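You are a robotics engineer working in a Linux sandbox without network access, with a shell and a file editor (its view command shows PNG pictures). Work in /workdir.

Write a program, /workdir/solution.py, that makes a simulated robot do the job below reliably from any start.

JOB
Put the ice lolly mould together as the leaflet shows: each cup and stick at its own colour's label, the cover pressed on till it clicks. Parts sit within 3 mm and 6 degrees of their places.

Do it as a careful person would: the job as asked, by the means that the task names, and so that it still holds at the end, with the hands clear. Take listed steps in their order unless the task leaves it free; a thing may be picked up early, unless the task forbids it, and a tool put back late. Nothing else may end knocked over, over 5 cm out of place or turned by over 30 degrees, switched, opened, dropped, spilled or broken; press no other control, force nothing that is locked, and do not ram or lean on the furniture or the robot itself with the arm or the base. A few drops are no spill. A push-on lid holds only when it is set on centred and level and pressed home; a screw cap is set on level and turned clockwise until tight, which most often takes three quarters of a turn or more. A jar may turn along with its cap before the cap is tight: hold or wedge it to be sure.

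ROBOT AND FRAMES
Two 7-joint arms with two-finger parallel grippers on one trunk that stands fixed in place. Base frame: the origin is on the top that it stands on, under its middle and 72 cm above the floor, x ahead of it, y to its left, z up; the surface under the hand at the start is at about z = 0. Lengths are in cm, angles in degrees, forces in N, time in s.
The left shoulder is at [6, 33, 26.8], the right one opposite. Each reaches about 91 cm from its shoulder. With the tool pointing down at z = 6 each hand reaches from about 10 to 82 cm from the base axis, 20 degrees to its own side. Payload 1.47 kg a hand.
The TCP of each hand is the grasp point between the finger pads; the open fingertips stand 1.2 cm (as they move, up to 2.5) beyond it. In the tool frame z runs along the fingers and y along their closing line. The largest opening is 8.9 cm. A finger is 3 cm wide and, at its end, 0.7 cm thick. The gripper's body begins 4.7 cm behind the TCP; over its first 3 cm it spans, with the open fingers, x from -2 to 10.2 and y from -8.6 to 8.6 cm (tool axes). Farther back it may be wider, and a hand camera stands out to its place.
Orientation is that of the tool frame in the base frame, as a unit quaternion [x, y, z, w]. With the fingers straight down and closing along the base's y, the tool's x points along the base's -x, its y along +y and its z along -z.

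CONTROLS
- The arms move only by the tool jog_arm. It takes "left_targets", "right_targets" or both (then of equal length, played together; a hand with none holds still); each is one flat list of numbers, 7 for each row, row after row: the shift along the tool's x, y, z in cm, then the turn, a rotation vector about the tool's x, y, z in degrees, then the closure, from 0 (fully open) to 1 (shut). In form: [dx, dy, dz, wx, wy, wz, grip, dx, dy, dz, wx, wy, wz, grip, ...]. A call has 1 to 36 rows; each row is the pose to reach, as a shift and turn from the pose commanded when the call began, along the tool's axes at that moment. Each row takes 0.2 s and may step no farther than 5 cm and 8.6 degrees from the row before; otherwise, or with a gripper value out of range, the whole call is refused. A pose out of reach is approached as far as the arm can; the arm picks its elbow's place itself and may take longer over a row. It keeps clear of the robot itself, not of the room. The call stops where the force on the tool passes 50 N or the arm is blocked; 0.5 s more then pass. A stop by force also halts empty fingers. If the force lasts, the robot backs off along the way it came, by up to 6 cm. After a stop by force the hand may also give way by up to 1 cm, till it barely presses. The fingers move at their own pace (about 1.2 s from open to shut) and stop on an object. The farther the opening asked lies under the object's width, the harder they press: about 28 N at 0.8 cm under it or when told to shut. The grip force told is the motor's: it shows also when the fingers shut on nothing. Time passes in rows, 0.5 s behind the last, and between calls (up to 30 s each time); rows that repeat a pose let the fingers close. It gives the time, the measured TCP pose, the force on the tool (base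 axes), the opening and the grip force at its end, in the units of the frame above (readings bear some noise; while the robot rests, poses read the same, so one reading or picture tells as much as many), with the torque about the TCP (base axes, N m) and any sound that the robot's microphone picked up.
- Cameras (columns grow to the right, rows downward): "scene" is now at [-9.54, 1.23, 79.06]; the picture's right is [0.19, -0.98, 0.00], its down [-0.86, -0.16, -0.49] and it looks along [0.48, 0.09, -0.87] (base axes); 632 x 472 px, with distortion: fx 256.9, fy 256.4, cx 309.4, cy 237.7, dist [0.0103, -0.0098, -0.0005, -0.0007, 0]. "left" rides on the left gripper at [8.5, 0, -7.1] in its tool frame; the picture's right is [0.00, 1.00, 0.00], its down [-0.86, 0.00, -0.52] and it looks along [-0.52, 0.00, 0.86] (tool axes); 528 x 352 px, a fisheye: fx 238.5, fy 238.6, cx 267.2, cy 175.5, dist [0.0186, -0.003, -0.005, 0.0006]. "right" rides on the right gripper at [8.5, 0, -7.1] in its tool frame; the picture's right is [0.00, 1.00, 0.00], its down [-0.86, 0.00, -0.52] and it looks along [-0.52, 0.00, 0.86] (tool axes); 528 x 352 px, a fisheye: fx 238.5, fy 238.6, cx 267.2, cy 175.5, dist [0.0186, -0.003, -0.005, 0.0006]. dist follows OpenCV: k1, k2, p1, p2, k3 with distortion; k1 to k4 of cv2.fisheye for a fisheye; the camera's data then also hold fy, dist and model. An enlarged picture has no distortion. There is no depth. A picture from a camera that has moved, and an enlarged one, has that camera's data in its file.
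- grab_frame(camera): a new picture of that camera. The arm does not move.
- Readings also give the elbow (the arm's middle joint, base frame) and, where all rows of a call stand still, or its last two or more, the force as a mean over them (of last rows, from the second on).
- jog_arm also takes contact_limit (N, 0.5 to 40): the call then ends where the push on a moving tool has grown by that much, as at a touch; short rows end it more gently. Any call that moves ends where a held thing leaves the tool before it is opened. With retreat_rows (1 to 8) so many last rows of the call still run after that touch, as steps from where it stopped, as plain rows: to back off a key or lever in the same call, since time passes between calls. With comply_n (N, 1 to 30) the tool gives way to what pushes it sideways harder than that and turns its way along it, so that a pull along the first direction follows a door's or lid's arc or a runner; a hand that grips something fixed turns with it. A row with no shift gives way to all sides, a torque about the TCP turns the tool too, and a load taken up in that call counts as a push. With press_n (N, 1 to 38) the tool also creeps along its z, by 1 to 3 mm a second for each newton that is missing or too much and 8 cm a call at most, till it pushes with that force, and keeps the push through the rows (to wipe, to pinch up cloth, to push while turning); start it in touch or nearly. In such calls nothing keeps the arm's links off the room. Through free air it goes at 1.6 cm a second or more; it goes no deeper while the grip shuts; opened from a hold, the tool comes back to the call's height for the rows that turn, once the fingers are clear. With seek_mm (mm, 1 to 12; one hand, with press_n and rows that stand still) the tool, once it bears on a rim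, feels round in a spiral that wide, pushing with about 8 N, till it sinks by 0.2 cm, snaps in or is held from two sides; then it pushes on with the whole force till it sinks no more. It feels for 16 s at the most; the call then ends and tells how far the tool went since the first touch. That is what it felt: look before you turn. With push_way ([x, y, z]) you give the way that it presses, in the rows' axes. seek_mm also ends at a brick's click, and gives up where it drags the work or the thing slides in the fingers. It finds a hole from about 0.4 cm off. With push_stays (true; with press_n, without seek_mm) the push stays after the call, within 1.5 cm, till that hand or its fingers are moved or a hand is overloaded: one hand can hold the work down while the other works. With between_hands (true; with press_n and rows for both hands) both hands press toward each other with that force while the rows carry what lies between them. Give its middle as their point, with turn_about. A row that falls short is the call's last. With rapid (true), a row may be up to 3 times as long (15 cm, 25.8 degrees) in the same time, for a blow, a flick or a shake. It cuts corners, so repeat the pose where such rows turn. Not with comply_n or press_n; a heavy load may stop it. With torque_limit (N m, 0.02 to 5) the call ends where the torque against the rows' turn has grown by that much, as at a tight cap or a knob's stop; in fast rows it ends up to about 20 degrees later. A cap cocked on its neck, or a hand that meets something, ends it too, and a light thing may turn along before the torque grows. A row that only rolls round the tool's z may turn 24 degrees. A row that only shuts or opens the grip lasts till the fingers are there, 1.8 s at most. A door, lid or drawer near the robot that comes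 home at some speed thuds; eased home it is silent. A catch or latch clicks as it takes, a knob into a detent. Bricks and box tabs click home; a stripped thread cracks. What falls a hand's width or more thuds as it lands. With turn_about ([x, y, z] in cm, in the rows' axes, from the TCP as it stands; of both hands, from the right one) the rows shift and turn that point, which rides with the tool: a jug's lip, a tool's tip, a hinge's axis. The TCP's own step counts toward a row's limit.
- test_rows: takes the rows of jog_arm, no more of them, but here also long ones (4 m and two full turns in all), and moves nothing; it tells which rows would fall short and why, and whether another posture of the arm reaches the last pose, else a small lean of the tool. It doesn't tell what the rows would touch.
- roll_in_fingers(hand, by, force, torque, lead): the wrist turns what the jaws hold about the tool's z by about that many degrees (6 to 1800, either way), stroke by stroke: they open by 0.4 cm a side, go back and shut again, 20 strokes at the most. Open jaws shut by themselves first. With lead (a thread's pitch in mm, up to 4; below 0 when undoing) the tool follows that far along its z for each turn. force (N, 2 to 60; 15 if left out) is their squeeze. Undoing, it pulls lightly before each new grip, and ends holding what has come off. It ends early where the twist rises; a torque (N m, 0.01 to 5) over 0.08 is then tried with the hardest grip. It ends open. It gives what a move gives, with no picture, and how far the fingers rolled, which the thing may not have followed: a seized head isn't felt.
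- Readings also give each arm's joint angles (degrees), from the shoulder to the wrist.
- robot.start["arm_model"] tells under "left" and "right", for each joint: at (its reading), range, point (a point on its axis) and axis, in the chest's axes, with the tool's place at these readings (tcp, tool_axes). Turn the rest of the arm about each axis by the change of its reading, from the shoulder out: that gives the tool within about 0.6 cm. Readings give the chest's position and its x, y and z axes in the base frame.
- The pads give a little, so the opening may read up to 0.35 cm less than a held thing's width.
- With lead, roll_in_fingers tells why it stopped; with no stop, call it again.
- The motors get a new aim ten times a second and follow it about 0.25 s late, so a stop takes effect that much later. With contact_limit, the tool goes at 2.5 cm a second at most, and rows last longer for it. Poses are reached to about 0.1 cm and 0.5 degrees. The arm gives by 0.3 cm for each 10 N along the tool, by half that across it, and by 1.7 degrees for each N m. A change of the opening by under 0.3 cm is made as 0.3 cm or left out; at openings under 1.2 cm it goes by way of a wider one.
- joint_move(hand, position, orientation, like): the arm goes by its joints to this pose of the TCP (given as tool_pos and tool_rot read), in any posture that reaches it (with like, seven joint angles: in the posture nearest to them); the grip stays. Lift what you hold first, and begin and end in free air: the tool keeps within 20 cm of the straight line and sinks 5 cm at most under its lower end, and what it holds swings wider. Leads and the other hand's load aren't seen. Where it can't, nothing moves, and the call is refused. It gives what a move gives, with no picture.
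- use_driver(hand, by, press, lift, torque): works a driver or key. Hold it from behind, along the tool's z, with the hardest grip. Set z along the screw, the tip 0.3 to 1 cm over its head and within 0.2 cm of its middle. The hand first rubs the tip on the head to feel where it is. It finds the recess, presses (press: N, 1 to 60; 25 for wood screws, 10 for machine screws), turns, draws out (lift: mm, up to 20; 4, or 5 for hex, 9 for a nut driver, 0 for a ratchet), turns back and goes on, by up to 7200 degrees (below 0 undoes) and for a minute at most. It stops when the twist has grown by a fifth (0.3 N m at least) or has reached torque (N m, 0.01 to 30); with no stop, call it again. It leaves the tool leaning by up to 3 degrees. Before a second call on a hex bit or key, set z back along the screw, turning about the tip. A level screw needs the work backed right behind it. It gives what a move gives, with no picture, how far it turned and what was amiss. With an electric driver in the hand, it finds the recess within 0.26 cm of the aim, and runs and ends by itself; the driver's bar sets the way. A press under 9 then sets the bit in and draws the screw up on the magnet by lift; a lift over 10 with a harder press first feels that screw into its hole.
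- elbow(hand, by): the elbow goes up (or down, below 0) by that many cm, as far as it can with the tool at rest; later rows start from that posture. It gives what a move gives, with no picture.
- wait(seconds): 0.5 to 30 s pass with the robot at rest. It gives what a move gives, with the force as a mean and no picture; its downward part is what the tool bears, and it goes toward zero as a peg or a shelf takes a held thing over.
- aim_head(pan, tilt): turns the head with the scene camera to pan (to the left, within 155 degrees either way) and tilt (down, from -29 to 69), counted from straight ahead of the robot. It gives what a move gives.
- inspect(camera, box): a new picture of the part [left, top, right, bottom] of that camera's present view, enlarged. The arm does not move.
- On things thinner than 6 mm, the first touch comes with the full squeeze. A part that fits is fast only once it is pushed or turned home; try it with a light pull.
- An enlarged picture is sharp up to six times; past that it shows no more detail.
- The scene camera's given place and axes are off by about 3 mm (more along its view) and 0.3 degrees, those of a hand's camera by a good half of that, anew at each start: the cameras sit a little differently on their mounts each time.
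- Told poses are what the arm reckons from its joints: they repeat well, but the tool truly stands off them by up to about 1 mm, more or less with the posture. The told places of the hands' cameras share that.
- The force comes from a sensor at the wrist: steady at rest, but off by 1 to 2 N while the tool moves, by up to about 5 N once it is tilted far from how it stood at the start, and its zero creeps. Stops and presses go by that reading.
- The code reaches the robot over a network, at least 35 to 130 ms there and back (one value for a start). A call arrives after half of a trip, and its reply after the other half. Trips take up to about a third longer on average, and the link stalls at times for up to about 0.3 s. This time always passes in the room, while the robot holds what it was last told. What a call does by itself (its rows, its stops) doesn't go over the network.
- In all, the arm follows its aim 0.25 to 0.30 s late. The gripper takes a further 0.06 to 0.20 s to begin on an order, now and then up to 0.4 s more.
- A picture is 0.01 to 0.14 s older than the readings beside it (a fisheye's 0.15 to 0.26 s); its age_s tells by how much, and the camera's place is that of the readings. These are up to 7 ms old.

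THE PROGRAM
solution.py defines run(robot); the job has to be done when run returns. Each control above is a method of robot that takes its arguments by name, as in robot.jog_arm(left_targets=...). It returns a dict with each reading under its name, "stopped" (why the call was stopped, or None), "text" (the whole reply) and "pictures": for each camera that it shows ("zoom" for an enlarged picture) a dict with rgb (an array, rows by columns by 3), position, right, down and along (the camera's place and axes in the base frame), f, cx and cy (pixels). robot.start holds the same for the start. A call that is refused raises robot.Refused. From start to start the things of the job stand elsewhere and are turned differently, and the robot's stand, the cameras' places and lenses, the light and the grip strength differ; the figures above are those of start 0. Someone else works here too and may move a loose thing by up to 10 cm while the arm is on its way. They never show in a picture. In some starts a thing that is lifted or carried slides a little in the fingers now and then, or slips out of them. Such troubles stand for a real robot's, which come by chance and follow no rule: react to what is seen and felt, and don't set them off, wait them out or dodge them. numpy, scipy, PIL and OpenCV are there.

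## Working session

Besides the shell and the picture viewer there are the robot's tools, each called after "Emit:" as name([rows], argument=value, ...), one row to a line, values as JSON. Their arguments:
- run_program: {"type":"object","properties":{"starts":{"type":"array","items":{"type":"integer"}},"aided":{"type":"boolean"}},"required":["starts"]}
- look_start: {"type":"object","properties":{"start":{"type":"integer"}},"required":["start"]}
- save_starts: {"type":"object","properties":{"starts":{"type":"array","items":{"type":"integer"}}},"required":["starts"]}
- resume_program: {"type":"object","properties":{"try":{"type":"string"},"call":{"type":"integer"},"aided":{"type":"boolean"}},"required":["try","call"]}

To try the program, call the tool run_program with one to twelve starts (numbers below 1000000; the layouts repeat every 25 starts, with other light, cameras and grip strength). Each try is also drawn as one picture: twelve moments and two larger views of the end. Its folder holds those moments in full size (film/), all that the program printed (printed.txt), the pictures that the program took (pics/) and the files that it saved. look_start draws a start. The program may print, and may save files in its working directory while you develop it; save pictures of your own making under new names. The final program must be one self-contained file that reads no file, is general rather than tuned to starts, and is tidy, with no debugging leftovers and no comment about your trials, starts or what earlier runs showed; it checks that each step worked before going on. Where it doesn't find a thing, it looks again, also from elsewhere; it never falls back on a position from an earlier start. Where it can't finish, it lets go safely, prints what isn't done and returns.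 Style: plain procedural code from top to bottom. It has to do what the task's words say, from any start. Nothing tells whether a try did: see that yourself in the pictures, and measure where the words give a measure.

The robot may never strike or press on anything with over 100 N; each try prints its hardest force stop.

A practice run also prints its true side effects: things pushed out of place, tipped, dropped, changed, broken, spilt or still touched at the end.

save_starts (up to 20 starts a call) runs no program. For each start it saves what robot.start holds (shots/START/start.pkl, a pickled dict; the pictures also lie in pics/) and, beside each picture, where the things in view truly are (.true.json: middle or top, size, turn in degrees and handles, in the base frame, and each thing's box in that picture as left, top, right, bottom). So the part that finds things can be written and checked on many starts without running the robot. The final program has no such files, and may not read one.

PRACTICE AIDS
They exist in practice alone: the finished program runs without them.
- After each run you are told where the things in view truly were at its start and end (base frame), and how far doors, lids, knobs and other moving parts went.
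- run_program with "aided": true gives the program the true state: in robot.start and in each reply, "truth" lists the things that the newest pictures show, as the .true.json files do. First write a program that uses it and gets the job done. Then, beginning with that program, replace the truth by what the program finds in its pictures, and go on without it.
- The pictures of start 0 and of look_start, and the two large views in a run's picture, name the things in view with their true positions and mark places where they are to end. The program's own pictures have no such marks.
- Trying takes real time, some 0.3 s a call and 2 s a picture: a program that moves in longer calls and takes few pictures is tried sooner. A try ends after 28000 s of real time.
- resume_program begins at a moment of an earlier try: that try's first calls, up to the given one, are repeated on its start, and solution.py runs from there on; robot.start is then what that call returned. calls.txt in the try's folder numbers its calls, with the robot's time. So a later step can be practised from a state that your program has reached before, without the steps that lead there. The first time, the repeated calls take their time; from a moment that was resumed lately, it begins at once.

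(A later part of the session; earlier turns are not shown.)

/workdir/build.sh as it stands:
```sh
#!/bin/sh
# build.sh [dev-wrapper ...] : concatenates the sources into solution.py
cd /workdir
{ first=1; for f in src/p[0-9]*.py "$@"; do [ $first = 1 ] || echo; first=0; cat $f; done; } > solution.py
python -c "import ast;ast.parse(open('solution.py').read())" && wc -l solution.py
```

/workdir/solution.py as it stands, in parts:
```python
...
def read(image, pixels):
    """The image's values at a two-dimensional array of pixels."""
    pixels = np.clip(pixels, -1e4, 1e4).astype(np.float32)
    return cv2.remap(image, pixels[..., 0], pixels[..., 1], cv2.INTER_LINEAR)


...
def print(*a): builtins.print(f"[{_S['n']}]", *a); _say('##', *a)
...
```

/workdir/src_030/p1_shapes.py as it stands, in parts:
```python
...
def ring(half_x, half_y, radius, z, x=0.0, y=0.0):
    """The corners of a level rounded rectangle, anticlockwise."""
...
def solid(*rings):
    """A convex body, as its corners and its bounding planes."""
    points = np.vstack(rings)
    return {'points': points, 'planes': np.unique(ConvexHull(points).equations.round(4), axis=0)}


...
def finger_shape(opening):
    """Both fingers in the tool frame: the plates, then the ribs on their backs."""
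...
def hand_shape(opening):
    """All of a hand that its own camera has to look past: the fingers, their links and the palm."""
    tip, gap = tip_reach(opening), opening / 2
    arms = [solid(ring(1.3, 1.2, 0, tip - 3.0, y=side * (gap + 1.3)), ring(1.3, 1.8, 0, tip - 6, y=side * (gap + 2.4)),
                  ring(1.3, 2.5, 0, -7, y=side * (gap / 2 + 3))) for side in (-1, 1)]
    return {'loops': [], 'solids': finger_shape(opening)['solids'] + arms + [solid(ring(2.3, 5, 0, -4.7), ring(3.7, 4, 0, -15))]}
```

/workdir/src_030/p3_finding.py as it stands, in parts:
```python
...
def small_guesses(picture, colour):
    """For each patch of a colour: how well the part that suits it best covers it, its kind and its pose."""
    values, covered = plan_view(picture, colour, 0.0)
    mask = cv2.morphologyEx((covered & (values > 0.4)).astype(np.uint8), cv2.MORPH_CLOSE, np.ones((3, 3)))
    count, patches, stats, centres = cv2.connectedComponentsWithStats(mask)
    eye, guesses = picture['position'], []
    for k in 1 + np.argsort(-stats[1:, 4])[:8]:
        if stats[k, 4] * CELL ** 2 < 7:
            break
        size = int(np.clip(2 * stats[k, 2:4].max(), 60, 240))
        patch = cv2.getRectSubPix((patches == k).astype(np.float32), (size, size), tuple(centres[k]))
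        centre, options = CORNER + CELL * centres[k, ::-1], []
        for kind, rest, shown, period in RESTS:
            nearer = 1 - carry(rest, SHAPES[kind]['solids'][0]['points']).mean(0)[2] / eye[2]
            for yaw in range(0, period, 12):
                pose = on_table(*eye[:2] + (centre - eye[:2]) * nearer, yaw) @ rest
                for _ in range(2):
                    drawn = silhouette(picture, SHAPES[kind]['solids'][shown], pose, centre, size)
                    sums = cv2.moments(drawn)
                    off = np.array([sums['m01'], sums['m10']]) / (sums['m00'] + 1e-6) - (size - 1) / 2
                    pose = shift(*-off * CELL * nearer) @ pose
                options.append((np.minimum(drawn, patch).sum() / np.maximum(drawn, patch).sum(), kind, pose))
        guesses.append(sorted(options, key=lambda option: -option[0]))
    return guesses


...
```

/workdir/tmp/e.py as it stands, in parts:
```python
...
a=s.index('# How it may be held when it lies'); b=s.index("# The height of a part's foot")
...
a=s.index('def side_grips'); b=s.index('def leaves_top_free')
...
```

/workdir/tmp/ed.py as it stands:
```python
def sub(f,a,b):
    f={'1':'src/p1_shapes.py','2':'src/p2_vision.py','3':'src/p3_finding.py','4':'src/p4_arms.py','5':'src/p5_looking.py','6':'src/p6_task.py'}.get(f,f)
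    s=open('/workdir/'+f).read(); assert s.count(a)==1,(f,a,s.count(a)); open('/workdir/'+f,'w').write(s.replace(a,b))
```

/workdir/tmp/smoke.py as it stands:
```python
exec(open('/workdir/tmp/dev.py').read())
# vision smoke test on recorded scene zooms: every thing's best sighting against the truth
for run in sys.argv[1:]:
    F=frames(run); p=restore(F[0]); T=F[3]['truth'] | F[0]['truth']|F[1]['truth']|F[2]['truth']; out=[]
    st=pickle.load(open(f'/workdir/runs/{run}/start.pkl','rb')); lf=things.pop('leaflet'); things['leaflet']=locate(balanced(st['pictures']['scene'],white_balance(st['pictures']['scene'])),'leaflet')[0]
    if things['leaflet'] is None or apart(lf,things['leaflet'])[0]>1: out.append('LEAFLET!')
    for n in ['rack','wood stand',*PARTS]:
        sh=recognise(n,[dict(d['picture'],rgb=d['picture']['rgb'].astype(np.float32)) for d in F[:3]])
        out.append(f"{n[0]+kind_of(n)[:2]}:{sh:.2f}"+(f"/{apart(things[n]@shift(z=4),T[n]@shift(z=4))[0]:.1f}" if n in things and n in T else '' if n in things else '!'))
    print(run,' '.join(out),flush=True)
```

```bash
cd /workdir && cat src/p6_task.py
```

```text
# ---------------------------------------------------------------- handling the parts

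# How each kind of part may be held by its top: a cost, the width that the fingers close on, and the point between them.
TOP_GRIPS = {'cup': ((0, 5.5, shift(z=7.5)), (8, 3.3, shift(z=7.5) @ turn(z=90))),
             'cover': ((0, 5.6, shift(z=1.8)), (3, 5.6, shift(x=-3, z=1.8)), (3, 5.6, shift(x=3, z=1.8))),
             'stick': ((0, 1.0, shift(z=7.2) @ turn(z=90)), (8, 2.2, shift(z=7.2)))}
# How it may be held when it lies: a cost, its axes along which the fingers may close, and the block between them.
SIDE_GRIPS = {'cup': ((0, (0, 1), block(1.22, 2.22, 0.2, 4.6)), (8, (0, 1), block(1.65, 2.75, CUP_RIM, CUP_TOP)),
                      (20, (2,), block(1.0, 2.0, 0, CUP_TOP))),
              'cover': [(0, (1, 2), block(2, 2.8, COVER_FOOT, COVER_TOP, x=x)) for x in (-7, 7)]
              + [(0, (1,), block(1.1, 2.4, 0, COVER_FOOT, x=x)) for x in PINS],
              'stick': ((0, (0, 1), block(0.15, 0.65, 0.3, 4.7)), (8, (0, 1), block(0.5, 1.1, 6.0, STICK_TOP)),
                        (16, (2,), block(1.4, 2.2, BLADE, GUARD_TOP)), (20, (1,), block(0.7, 2.4, BLADE, GUARD_TOP)))}
# The height of a part's foot while it is carried, and just before it goes into its place.
CARRY, HOVER = 14.5, {'cup': 9.0, 'cover': 10.6, 'stick': 10.0}
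# How far beside the rack a held part leaves the view of it free.
BESIDE = {'cup': 9.0, 'cover': 14.0, 'stick': 9.0}
# How much wider than a part the fingers open: as a rule, and where room is short.
PLAY, TIGHT_PLAY = 2.0, 1.2
NEAR = 4.5   # from this far before its grip a hand takes a last look at a part
PULL = 7.0   # how far a part is pulled from where it cannot be gripped
TOUCH = 3.0  # the force, in N, that counts as a touch
WITHIN_REACH = np.array([33.0, 0.0, 0.0])  # the middle of the patch that both hands reach well
PATIENCE = 15


def top_grips(across, point):
    """Grips from above round a point, upright or leaning and either way round; with their costs."""
    grips = []
    for cost, lean, aside in ((0, 0, 0), (4, -20, 0), (7, 15, 0), (12, 45, 1)):
        depth = (1 - (1.3 - aside) * abs(np.sin(np.radians(lean)))) / np.cos(np.radians(lean))
        grips += [(cost, point @ turn(z=flip) @ DOWN @ turn(y=lean) @ shift(aside, 0, depth - tip_reach(across)))
                  for flip in (0, 180)]
    return grips


def usual_grips(name):
    _, across, point = TOP_GRIPS[kind_of(name)][0]
    return across, [grip for _, grip in top_grips(across, point)[:2]]


def side_grips(name, opening, axis, centre, half):
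    """At each lean, the best grip on a block of a lying part for which the fingers have room; with their costs."""
    pose, across, grips = things[name] @ centre, 2 * half[axis], []
    level = shift(*pose[:3, 3]) @ turn(z=heading(pose[:3, axis]) + 90) @ turn(x=slope(pose[:3, axis]) - 90) @ DOWN
    points = carry(pose, list(itertools.product(*np.linspace(-half, half, 7).T)))
    nearby = [part for part in things if part == 'leaflet' or apart(things[part], pose)[0] < 30]
    balls = np.vstack([hand_spheres(across + 0.5)] + [hand_spheres(opening) - [0, 0, back, 0] for back in (0, 0.6, 2, 4)])
    aside, depth = np.mgrid[-2.4:2.5:0.6, 1.3:-2.1:-0.25].reshape(2, -1)
    shifts = np.column_stack([aside, 0 * aside, depth - tip_reach(across)])
    for lean, flip in itertools.product((0, -20, 15, -35, 30, -50, 45, 60), (0, 180)):
        frame = level @ turn(z=flip) @ turn(y=lean)
        x, _, z = carry(inverse(frame), points).T
        covered = ((np.abs(x - aside[:, None]) < 1.1) & (z < depth[:, None] - 0.65)).any(1)
        centres = carry(frame, shifts[:, None] + balls[:, :3])
        room = (np.minimum(centres[..., 2] - 0.2, gaps_to(centres, nearby)) - balls[:, 3]).min(1)
        costs = np.where(covered & (room > 0.08), abs(lean) / 4 + 2 * np.abs(aside) + 2 * (1.3 - depth), np.inf)
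        if np.isfinite(costs.min()):
            grips.append((costs.min(), inverse(things[name]) @ frame @ shift(*shifts[costs.argmin()])))
    return grips


def grips_for(name):
    """Yields the ways to pick a part up as it now rests, as (cost, width, opening, grips with their own costs)."""
    pose, kind = things[name], kind_of(name)
    for surcharge, play in ((0, PLAY), (20, TIGHT_PLAY)):
        for cost, across, point in TOP_GRIPS[kind] if is_upright(pose) else ():
            yield cost + surcharge, across, across + play, top_grips(across, point)
        for cost, axes, (centre, half) in () if is_upright(pose) else SIDE_GRIPS[kind]:
            for axis in axes:
                opening = min(2 * half[axis] + play, OPEN)
                grips = abs(pose[2, axis]) < 0.8 and side_grips(name, opening, axis, centre, half)
                if grips:
                    yield cost + surcharge + 10 * abs(pose[2, axis]), 2 * half[axis], opening, grips


def leaves_top_free(name, grip, across):
    """Whether the other hand could take a part by its top while it is held in this grip."""
    top_width, tops = usual_grips(name)
    giver, taker = hand_spheres(across + PLAY), hand_spheres(top_width + PLAY)
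    return any((cdist(carry(grip, giver[:, :3]), carry(top, taker[:, :3])) - giver[:, 3:] - taker[:, 3]).min() > 0.6
               for top in tops)


def is_upright(pose):
    return slope(pose[:3, 2]) < 35


def picking_way(name, grip):
    """The tool's poses on its way to a grip: down from above, and for a lying part along the fingers at the end."""
    goal = things[name] @ grip
    near = things[name] @ shift(z=NEAR) @ grip if is_upright(things[name]) else goal @ shift(z=-NEAR)
    return line(shift(z=CARRY - 1 - NEAR) @ near, near, 3) + [goal]


def placing_ways(name, grip):
    """Ways that show the rack from beside it and then lead a part, held in this grip, into its place."""
    ways = []
    for flip, side in itertools.product((0, 180), (-1, 1)):
        seat = things['rack'] @ places[name] @ turn(z=flip)
        above = shift(z=CARRY - seat[2, 3]) @ seat @ grip
        beside = things['rack'] @ shift(z=CARRY) @ turn(z=flip) @ grip @ shift(y=side * BESIDE[kind_of(name)])
        ways.append(line(shift(z=above[2, 3] - beside[2, 3]) @ beside, above, 3)[:-1] + line(above, seat @ grip, 3))
    return ways


def picking_plan(hand, name, cost, across, opening, options):
    """The least cost of these grips for a hand; then the hand, the width, the opening, the grips and their costs."""
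    grips, extra = [grip for _, grip in options], cost + np.array([own for own, _ in options], float)
    for miss in misses:
        extra += [25 * np.less(apart(miss, things[name] @ grip), (1.5, 12)).all() for grip in grips]
    if is_upright(things[name]):
        placing = [best_way(hand, placing_ways(name, grip), across + PLAY, (name, inverse(grip)), name, [])[0]
                   for grip in grips[::2]]
        extra += np.minimum(np.repeat(placing, 2), 60 if kind_of(name) == 'stick' else 20)
    else:
        extra += [0 if leaves_top_free(name, grip, across) else 20 for grip in grips]
    costs = rate_ways(hand, [picking_way(name, grip) for grip in grips], opening, None, name, [])[0] + extra
    return costs.min(), hand, across, opening, grips, extra


def picking_plans(name):
    """The plans to pick a part up, the best first; kinds of grip that cannot beat it are left out."""
    plans = []
    for option in grips_for(name):
        if plans and plans[0][0] < option[0] + 4:
            break
        plans = sorted(plans + [picking_plan(hand, name, *option) for hand in HANDS], key=lambda plan: plan[0])
    return plans


def feel_way(hand, goal, name):
    """Moves the fingers slowly toward a part, and gives up if they touch something too soon."""
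    if apart(rig[hand]['aim'], goal)[0] > 0.1:
        slide(hand, goal, 0.5, contact_limit=TOUCH)
    if apart(tool(hand), goal)[0] > 0.5:
        slide(hand, tool(hand) @ shift(z=-4))
        raise Setback(f'the fingers met something on their way to the {name}')


def close_on(hand, name, grip, across):
    """Shuts the fingers on a part, and makes sure that they hold it."""
    opening = width(hand)
    set_opening(hand, across - 1.0)
    if not is_holding(hand, across) or width(hand) > across + 0.4:
        found = width(hand)
        set_opening(hand, opening)
        slide(hand, tool(hand) @ shift(z=-3))
        raise Setback(f'the fingers closed to {found} cm on the {name}')
    rig[hand]['holding'] = width(hand)
    loads[hand] = name, inverse(grip)


def let_go(hand):
    name, held = loads.pop(hand)
    things[name] = tool(hand) @ held
    set_opening(hand, width(hand) + PLAY)


def way_out(name):
    """The level step that takes a part farthest from its neighbours."""
    points = filling(name, things[name])
    steps = np.array([carry(turn(z=yaw), [PULL, 0, 0]) for yaw in range(0, 360, 30)])
    gaps = gaps_to(points + np.linspace(0.2 * steps, steps, 5)[:, :, None], things.keys() - {name}).min(2)
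    merits = np.minimum(gaps, 5).sum(0) - np.linalg.norm(points.mean(0) + steps - WITHIN_REACH, axis=1) / 3
    return steps[np.argmax(merits + rig['random'].uniform(0, rig['setbacks'] / 2, len(steps)))]


def draw_out(hand, name):
    """Draws a gripped part sideways till there is nothing above it that it could hook."""
    sweep, step = filling(name, things[name]) + np.arange(2, 8)[:, None, None] * UP, way_out(name)
    share = next((share for share in (0, 0.3, 0.6) if gaps_to(sweep + share * step, things.keys() - {name}).min() > 0.3), 1)
    if share:
        slide(hand, shift(*share * step + 0.3 * UP) @ tool(hand), 0.5, contact_limit=TOUCH)


def pull_clear(name):
    """Pulls a part over the table and away from its neighbours, with the shut fingertips on its top."""
    points, middle = filling(name, things[name]), carry(things[name], middle_of(SHAPES[kind_of(name)]))
    if points[:, 2].min() > 1.5 or kind_of(name) == 'stick' and is_upright(things[name]):
        return
    step = way_out(name)
    touches = [shift(*middle[:2], points[:, 2].max()) @ turn(z=heading(step) + yaw) @ DOWN @ turn(y=lean)
               @ shift(z=-tip_reach(0)) for lean in (0, -20, 20) for yaw in range(0, 360, 45)]
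    ways = [line(shift(z=CARRY - 3) @ touch, touch, 3) + [shift(*step) @ touch] for touch in touches]
    hand = min(HANDS, key=lambda hand: best_way(hand, ways, 0, None, name, [])[0])
    best = start_way(hand, ways, 0, name)
    if best is None:
        return
    before = things[name]
    stayed = sight(take_picture(hand), name)
    lost.add(name)
    if stayed:
        touch = shift(*(things[name] - before)[:2, 3]) @ touches[best]
        set_opening(hand, 0)
        reply = slide(hand, shift(z=0.5 - points[:, 2].max()) @ touch, 0.5, contact_limit=TOUCH)
        if reply['stopped'] and tool(hand)[2, 3] < touch[2, 3] + 0.8:
            slide(hand, shift(*step) @ tool(hand), 0.4, press_n=2 * TOUCH, push_way=(-tool(hand)[2, :3]).tolist())
        rise(hand)


def pick_up(name):
    for _, hand, across, opening, grips, extra in picking_plans(name) if len(misses) < 4 else ():
        best = start_way(hand, [picking_way(name, grip) for grip in grips], opening, name, extra)
        if best is not None:
            break
    else:
        del misses[:-1]
        if rig['setbacks']:
            pull_clear(name)
        lost.add(name)
        raise Setback(f'there was no room to grip the {name}')
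    set_opening(hand, opening)
    picture = take_picture(hand)
    stayed = sight(picture, name)
    look_round(picture, name)
    *_, near, goal = picking_way(name, grips[best])
    if not stayed or not is_free(hand, goal, name):
        raise Setback(f'the {name} or a thing near it has been moved')
    misses.append(goal)
    lost.add(name)
    slide(hand, shift(z=max(LOOSE_TOP + 3 - near[2, 3], 0)) @ near)
    feel_way(hand, near, name)
    measure(close_up(hand, name, things[name]), name)
    *_, near, goal = picking_way(name, grips[best])
    slide(hand, near)
    feel_way(hand, goal, name)
    close_on(hand, name, grips[best], across)
    misses.clear()
    lost.discard(name)
    askew.discard(name)
    if not is_upright(things[name]):
        draw_out(hand, name)
    if slope(things.pop(name)[:3, 2]) > 5:
        slide(hand, shift(*(near - goal)[:3, 3]) @ tool(hand), 0.5, contact_limit=2 * TOUCH)
    rise(hand, CARRY)


def check_grip(hand, camera):
    """Measures how a part sits in the fingers, between whose flats it may have slid and turned."""
    name, held = loads[hand]
    picture, pads = close_up(camera, name, tool(hand) @ held), tool(hand) @ shift(z=1.5)
    hands = [(hand_shape(width(side)), tool(side)) for side in {hand, camera}]

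    def fit_from(pose, *stages):
        for slack, reach in stages:
            pose, share = fit(picture, [(SHAPES[kind_of(name)], shift(), colour_of(name))], pose, pads,
                              [0.1 * slack, 0.3, 0.1 * slack, 0.5, slack, 1.5], hands, reach)
        return share, pose

    share, pose = fit_from(tool(hand) @ held, (0.5, 0.5), (2.5, 0.25))
    if share < 0.85:
        starts = [shift(z=-slid) @ pads @ turn(y=tilt) @ inverse(pads) @ pose
                  for slid in (0, 0.7, 1.5) for tilt in (0, -6, 6, -15, 15)]
        share, pose = max([(share + 0.06, pose)] + [fit_from(start, (6, 0.6), (2.5, 0.25)) for start in starts],
                          key=lambda result: result[0])
    if share < SURE:
        return False
    loads[hand] = name, inverse(tool(hand)) @ pose
    if apart(loads[hand][1], held)[1] > 9:
        raise Setback(f'the {name} has turned in the fingers')
    return True


def hand_over(giver):
    """Turns a part upright in the air, holding it out toward the other hand, which takes it by its top."""
    taker, (name, held), random = other(giver), loads[giver], rig['random']
    across, grips = usual_grips(name)
    if not leaves_top_free(name, inverse(held), width(giver)):
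        set_down(giver)
        raise Setback(f'the {name} has to be gripped anew to pass it on')

    def approaches(spot):
        return [line(spot @ grip @ shift(z=-7), spot @ grip, 3) for grip in grips]

    tilt = max(slope((DOWN @ held)[:3, 2]) / 2, 45)
    spots = [shift(*random.uniform([24, -15, 22], [42, 15, 30])) @ turn(z=random.uniform(0, 360))
             @ turn(y=random.uniform(-tilt, tilt)) for _ in range(240)]
    spots = sorted(spots, key=lambda spot: (spot @ inverse(held))[1, 2] * rig[giver]['point'][0, 1])[:80]
    offers = [line(spot @ inverse(held), spot @ inverse(held) @ shift(z=-6), 2) for spot in spots]
    giving, postures = rate_ways(giver, offers, width(giver), loads[giver], None, [], 10)
    taking = rate_ways(taker, sum(map(approaches, spots), []), across + PLAY, None, None, [], 10)[0]
    costs = {k: giving[k] + best_way(taker, approaches(spots[k]), across + PLAY, mate=postures[k, :1])[0]
             for k in np.argsort(giving + taking.reshape(-1, 2).min(1))[:12]}
    best = min(costs, key=costs.get)
    if not np.isfinite(costs[best]):
        set_down(giver)
        raise Setback(f'the {name} has to be gripped anew to pass it on')
    park(taker, postures[best])
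    travel(giver, postures[best, 0])
    set_opening(taker, across + PLAY)
    best = start_way(taker, approaches(tool(giver) @ held), across + PLAY)
    if best is None:
        raise Setback(f'the {taker} hand cannot get at the {name}')
    if not check_grip(giver, taker):
        raise Setback(f'the {taker} hand does not see the {name}')
    goal = tool(giver) @ loads[giver][1] @ grips[best]
    slide(taker, goal @ shift(z=-4))
    feel_way(taker, goal, name)
    close_on(taker, name, grips[best], across)
    del loads[giver]
    set_opening(giver, width(giver) + PLAY)
    slide(giver, tool(giver) @ shift(z=-6))


def put_in(hand):
    """Takes the held part to its place and lowers it till it bears on something."""
    name, held = loads[hand]
    kind, ways = kind_of(name), placing_ways(name, inverse(held))
    best = start_way(hand, ways, width(hand) + PLAY)
    if best is None:
        set_down(hand)
        raise Setback(f'the {name} has to be gripped anew to reach its place')
    seat = ways[best][-1] @ held
    seen = check_grip(hand, hand)
    if not sight(take_picture(hand), 'rack'):
        raise Setback('the rack has been moved')

    def tool_at(height):
        goal = nearest_way_round(things['rack'] @ places[name], seat)
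        return shift(z=height - goal[2, 3]) @ goal @ inverse(loads[hand][1])

    if kind == 'cover':
        measure(close_up(hand, 'rack', things['rack']), 'rack')
    slide(hand, tool_at(CARRY))
    slide(hand, tool_at(HOVER[kind]), 0.5, contact_limit=TOUCH)
    if kind != 'cover':
        measure(take_picture(hand, carry(seat, [0, 0, 7]), 9), 'rack')
        slide(hand, tool_at(HOVER[kind]))
    slide(hand, tool_at(seat[2, 3] - 0.2), 0.3, contact_limit=2 * TOUCH if kind == 'cover' else TOUCH)
    lacking = (tool(hand) @ loads[hand][1])[2, 3] - seat[2, 3]
    if lacking > (0.7 if kind == 'cover' else 1.2):
        if not seen or rig['setbacks'] % 3 == 2:
            set_down(hand)
        raise Setback(f'the {name} stopped {lacking:.1f} cm short of its place')
    let_go(hand)
    rise(hand, CARRY)
    return hand


def set_down(hand):
    """Sets the held part on a free patch of the table, where both hands reach it."""
    name, held = loads[hand]
    rise(hand, CARRY)
    bulk = np.vstack([hand_spheres(width(hand))[:, :3], filling(name, held)])
    stance = tool(hand) if slope(tool(hand)[:3, 2]) > 115 else DOWN
    stance = shift(*-(stance @ held)[:2, 3], -carry(stance, bulk)[:, 2].min()) @ stance
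    lengths = {'leaflet': 24, 'rack': 12, 'cover': 12, 'wood stand': 10}
    taken = [carry(pose, np.linspace([-1, 0, 0], [1, 0, 0], 9) * lengths.get(part, 0)) for part, pose in things.items()]
    taken = np.vstack(taken + [(0, 0, 0), (12, 0, 0), (12, 33, 0), (12, -33, 0)])
    spots = carry(rig['table'], [(x, y, 0) for x in range(-62, -15, 4) for y in range(14, 107, 4)])
    merits = np.minimum(cdist(spots, taken).min(1), 18) - np.linalg.norm(spots - WITHIN_REACH, axis=1) / 6
    goals = [shift(*spot) @ turn(z=yaw) @ stance for spot in spots[np.argsort(-merits)[:3]] for yaw in (0, 90, 180, 270)]
    start_way(hand, [line(shift(z=CARRY) @ goal, shift(z=1) @ goal, 3) for goal in goals], width(hand) + PLAY)
    slide(hand, shift(z=-1 - carry(tool(hand), bulk)[:, 2].min()) @ tool(hand), 0.5, contact_limit=TOUCH)
    let_go(hand)
    lost.add(name)
    rise(hand)


def look_at_place(name):
    """Brings a hand over a part's place; gives that hand."""
    above = things['rack'] @ places[name] @ shift(z=CARRY - 4)
    hand = go_and_look([above @ grip for grip in usual_grips(name)[1]], HANDS)
    if not hand:
        raise Setback(f'no hand gets over the place of the {name}')
    return hand


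def press_cover(hand):
    """Presses on the middle of the cover with the shut fingers, harder and harder, till it clicks."""
    set_opening(hand, 0)
    height = RACK_TOP + COVER_TOP + tip_reach(0)
    top = nearest_way_round(things['rack'] @ shift(z=height) @ DOWN, tool(hand))
    slide(hand, shift(z=3) @ top)
    slide(hand, shift(z=-0.3) @ top, 0.3, contact_limit=TOUCH)
    if abs(tool(hand)[2, 3] - height - 0.15) < 0.3 + 0.05 * rig['setbacks']:  # else it is not on its pins
        for _ in range(10):
            if has_clicked() or slide(hand, shift(z=-0.25) @ rig[hand]['aim'])['stopped']:
                break
    rise(hand, CARRY)
    if not has_clicked():
        lost.update(('rack', 'cover'))
        raise Setback('the cover has not clicked')


def has_clicked():
    return any('snap' in sound or 'click' in sound for sound in sounds)


def check_place(hand, name):
    """Measures whether a cup or stick sits in its place."""
    picture = take_picture(hand, carry(things['rack'] @ places[name], [0, 0, 5]), 13)
    rack, share = refit(picture, 'rack', things['rack'], 0.5)
    if share < SURE:
        lost.update(('rack', name))
        raise Setback('the rack has been moved')
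    note('rack', rack)
    seat = rack @ places[name]
    pose, share = fit(picture, pieces_of(name, seat), seat, seat @ shift(z=6), [0.3, 0.3, 0.3, 3, 3, 5],
                      screens(name, seat))
    distance, angle = apart(pose @ shift(z=4.5), seat @ shift(z=4.5))
    if share < 0.45 or distance > 0.55 or angle > 6:
        things[name] = pose
        lost.update([name] * (share < 0.45))
        raise Setback(f'the {name} does not sit in its place')


def is_about_in_place(name):
    seat = things['rack'] @ places[name]
    distance, angle = apart(nearest_way_round(things[name], seat) @ shift(z=4.5), seat @ shift(z=4.5))
    return distance < 0.9 and angle < 10


def mount(name):
    """One attempt to bring a part to its place, from whatever state an earlier attempt has left."""
    for needed in ['rack'] + [name] * (not loads):
        if needed in lost or needed not in things:
            survey(needed)
    if np.greater(apart(things['rack'], rig['labelled']), (12, 35)).any():  # its two ends look alike
        find_places()
    if not loads and is_about_in_place(name):
        hand = look_at_place(name)
    else:
        if not loads:
            pick_up(name)
        for hand, (_, held) in list(loads.items()):
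            if slope((DOWN @ held)[:3, 2]) > 50:
                hand_over(hand)
        hand = put_in(*loads)
    if name != 'cover':
        check_place(hand, name)
    elif not has_clicked():
        press_cover(hand)
    mounted.append(name)
    note('rack', things['rack'])


def persist(step, *arguments):
    """Tries a step again after a setback, with the hands lifted clear."""
    for rig['setbacks'] in itertools.count():
        try:
            return step(*arguments)
        except Setback as setback:
            if rig['setbacks'] >= PATIENCE:
                raise
            print(f'Trying again: {setback}.')
        for hand in HANDS:
            with contextlib.suppress(Setback):
                rise(hand, CARRY)


def get_bearings():
    """With the arms out of the way, finds the leaflet, the loose things and the labels."""
    park_empty_hands()
    recognise('leaflet', [take_picture('scene')])
    if 'leaflet' not in things:
        raise Setback('the leaflet is nowhere to be seen')
    survey('rack')
    find_places()


def run(robot):
    now.update(robot.start)
    gains = {camera: white_balance(picture) for camera, picture in now['pictures'].items()}
    lenses = {camera: balanced(picture, gains[camera]) for camera, picture in now['pictures'].items()}
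    rig.update(robot=robot, random=np.random.default_rng(0), gains=gains, lenses=lenses)
    for hand in HANDS:
        rig[hand] = model_arm(hand)
        rig[hand].update(aim=tool(hand), closure=0.0, offset=calibrate(hand))
    overview = dict(rig['lenses']['scene'])
    rig['table'] = find_table(overview)
    recognise('leaflet', [overview])
    try:
        persist(get_bearings)
        for name in PARTS:
            persist(mount, name)
    except Setback as setback:
        print(f'Giving up: {setback}. Not in place:', ', '.join(name for name in PARTS if name not in mounted))
    with contextlib.suppress(Setback):
        for hand in list(loads):
            set_down(hand)
    with contextlib.suppress(Setback):
        park_empty_hands()
```

```bash
cd /workdir && python - <<'E'
p='src/p1_shapes.py'
s=open(p).read()
old="""    return {'loops': [], 'solids': finger_shape(opening)['solids'] + arms + [solid(ring(2.3, 5, 0, -4.7), ring(3.7, 4, 0, -15))]}
"""
new="""    palm = solid(ring(2.3, 5, 0, -4.7), ring(3.7, 4, 0, -15))
    return {'loops': [], 'solids': finger_shape(opening)['solids'] + arms + [palm]}
"""
assert old in s
open(p,'w').write(s.replace(old,new))
E
./build.sh
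python - <<'E'
import ast,re
s=open('/workdir/solution.py').read()
t=ast.parse(s)
names=[]
for n in t.body:
    if isinstance(n,(ast.FunctionDef,ast.ClassDef)): names.append(n.name)
    elif isinstance(n,ast.Assign):
        for tg in n.targets:
            names+= [x.id for x in ast.walk(tg) if isinstance(x,ast.Name)]
loads=[x.id for x in ast.walk(t) if isinstance(x,ast.Name) and isinstance(x.ctx,ast.Load)]
print('unused', [n for n in names if n not in loads])
print('dups', [n for n in set(names) if names.count(n)>1])
for f in ast.walk(t):
    if isinstance(f,ast.FunctionDef):
        st={x.id for x in ast.walk(f) if isinstance(x,ast.Name) and isinstance(x.ctx,ast.Store)}|{a.arg for a in f.args.args}
        ld={x.id for x in ast.walk(f) if isinstance(x,ast.Name) and isinstance(x.ctx,ast.Load)}
        u=st-ld-{'_'}
        if u: print(f.name,u)
print('maxlen',max(map(len,s.splitlines())))
print([l for l in s.splitlines() if re.search(r'truth|open\(|pickle|print\(',l)])
E
ls runs/030* | head -40
```

```text
1751 solution.py
unused ['run']
dups []
small_guesses {'count'}
maxlen 124
["            print(f'Trying again: {setback}.')", "        print(f'Giving up: {setback}. Not in place:', ', '.join(name for name in PARTS if name not in mounted))"]
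runs/030_start400:
calls.txt
film
film.png
frames.pkl
log.txt
pics
printed.txt
solution.py
start.pkl

runs/030_start401:
calls.txt
film
film.png
frames.pkl
log.txt
pics
printed.txt
solution.py
start.pkl

runs/030_start402:
calls.txt
film
film.png
frames.pkl
log.txt
pics
printed.txt
solution.py
start.pkl

runs/030_start405:
calls.txt
film
film.png
frames.pkl
log.txt
pics
```

View /workdir/start0/pics/000_scene.png

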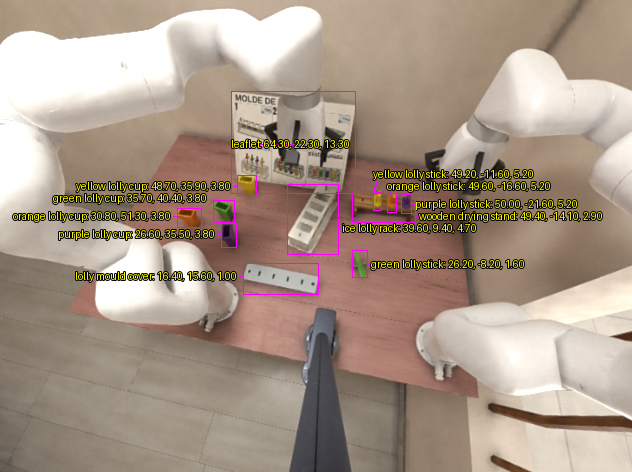

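```bash
cd /workdir && sed -i 's/    count, patches, stats, centres = cv2.connectedComponentsWithStats(mask)/    _, patches, stats, centres = cv2.connectedComponentsWithStats(mask)/' src/p3_finding.py && ./build.sh && export OMP_NUM_THREADS=1 && (timeout 280 python tmp/smoke.py 029_start303 2>&1 | tail -8) && (timeout 280 python tmp/fake.py 8 2>&1 | tail -8); tail -25 solution.py; md5sum solution.py
```

```text
1751 solution.py
029_start303 rra:0.90/0.6 wst:0.65 ycu:1.00/1.0 pcu:0.99/0.7 gcu:0.96/0.6 ocu:1.00/1.0 cco:0.83/0.4 yst:1.00/0.7 pst:1.00/0.5 gst:1.00/0.5 ost:0.98/0.6
Trying again: the green stick has to be gripped anew to pass it on.
   long route right 6
8 yC:l0 pC:l0 gC:l0 oC:l0 cover:r0 yS:l0 pS:l0 gS:l0/2.2 gS:l0/1.3 gS:r4[[-0.2 -1.   0.2]] oS:l0 155 34
    find_places()


def run(robot):
    now.update(robot.start)
    gains = {camera: white_balance(picture) for camera, picture in now['pictures'].items()}
    lenses = {camera: balanced(picture, gains[camera]) for camera, picture in now['pictures'].items()}
    rig.update(robot=robot, random=np.random.default_rng(0), gains=gains, lenses=lenses)
    for hand in HANDS:
        rig[hand] = model_arm(hand)
        rig[hand].update(aim=tool(hand), closure=0.0, offset=calibrate(hand))
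    overview = dict(rig['lenses']['scene'])
    rig['table'] = find_table(overview)
    recognise('leaflet', [overview])
    try:
        persist(get_bearings)
        for name in PARTS:
            persist(mount, name)
    except Setback as setback:
        print(f'Giving up: {setback}. Not in place:', ', '.join(name for name in PARTS if name not in mounted))
    with contextlib.suppress(Setback):
        for hand in list(loads):
            set_down(hand)
    with contextlib.suppress(Setback):
        park_empty_hands()
fba897977b4788599fae6bf37553825d  solution.py
```

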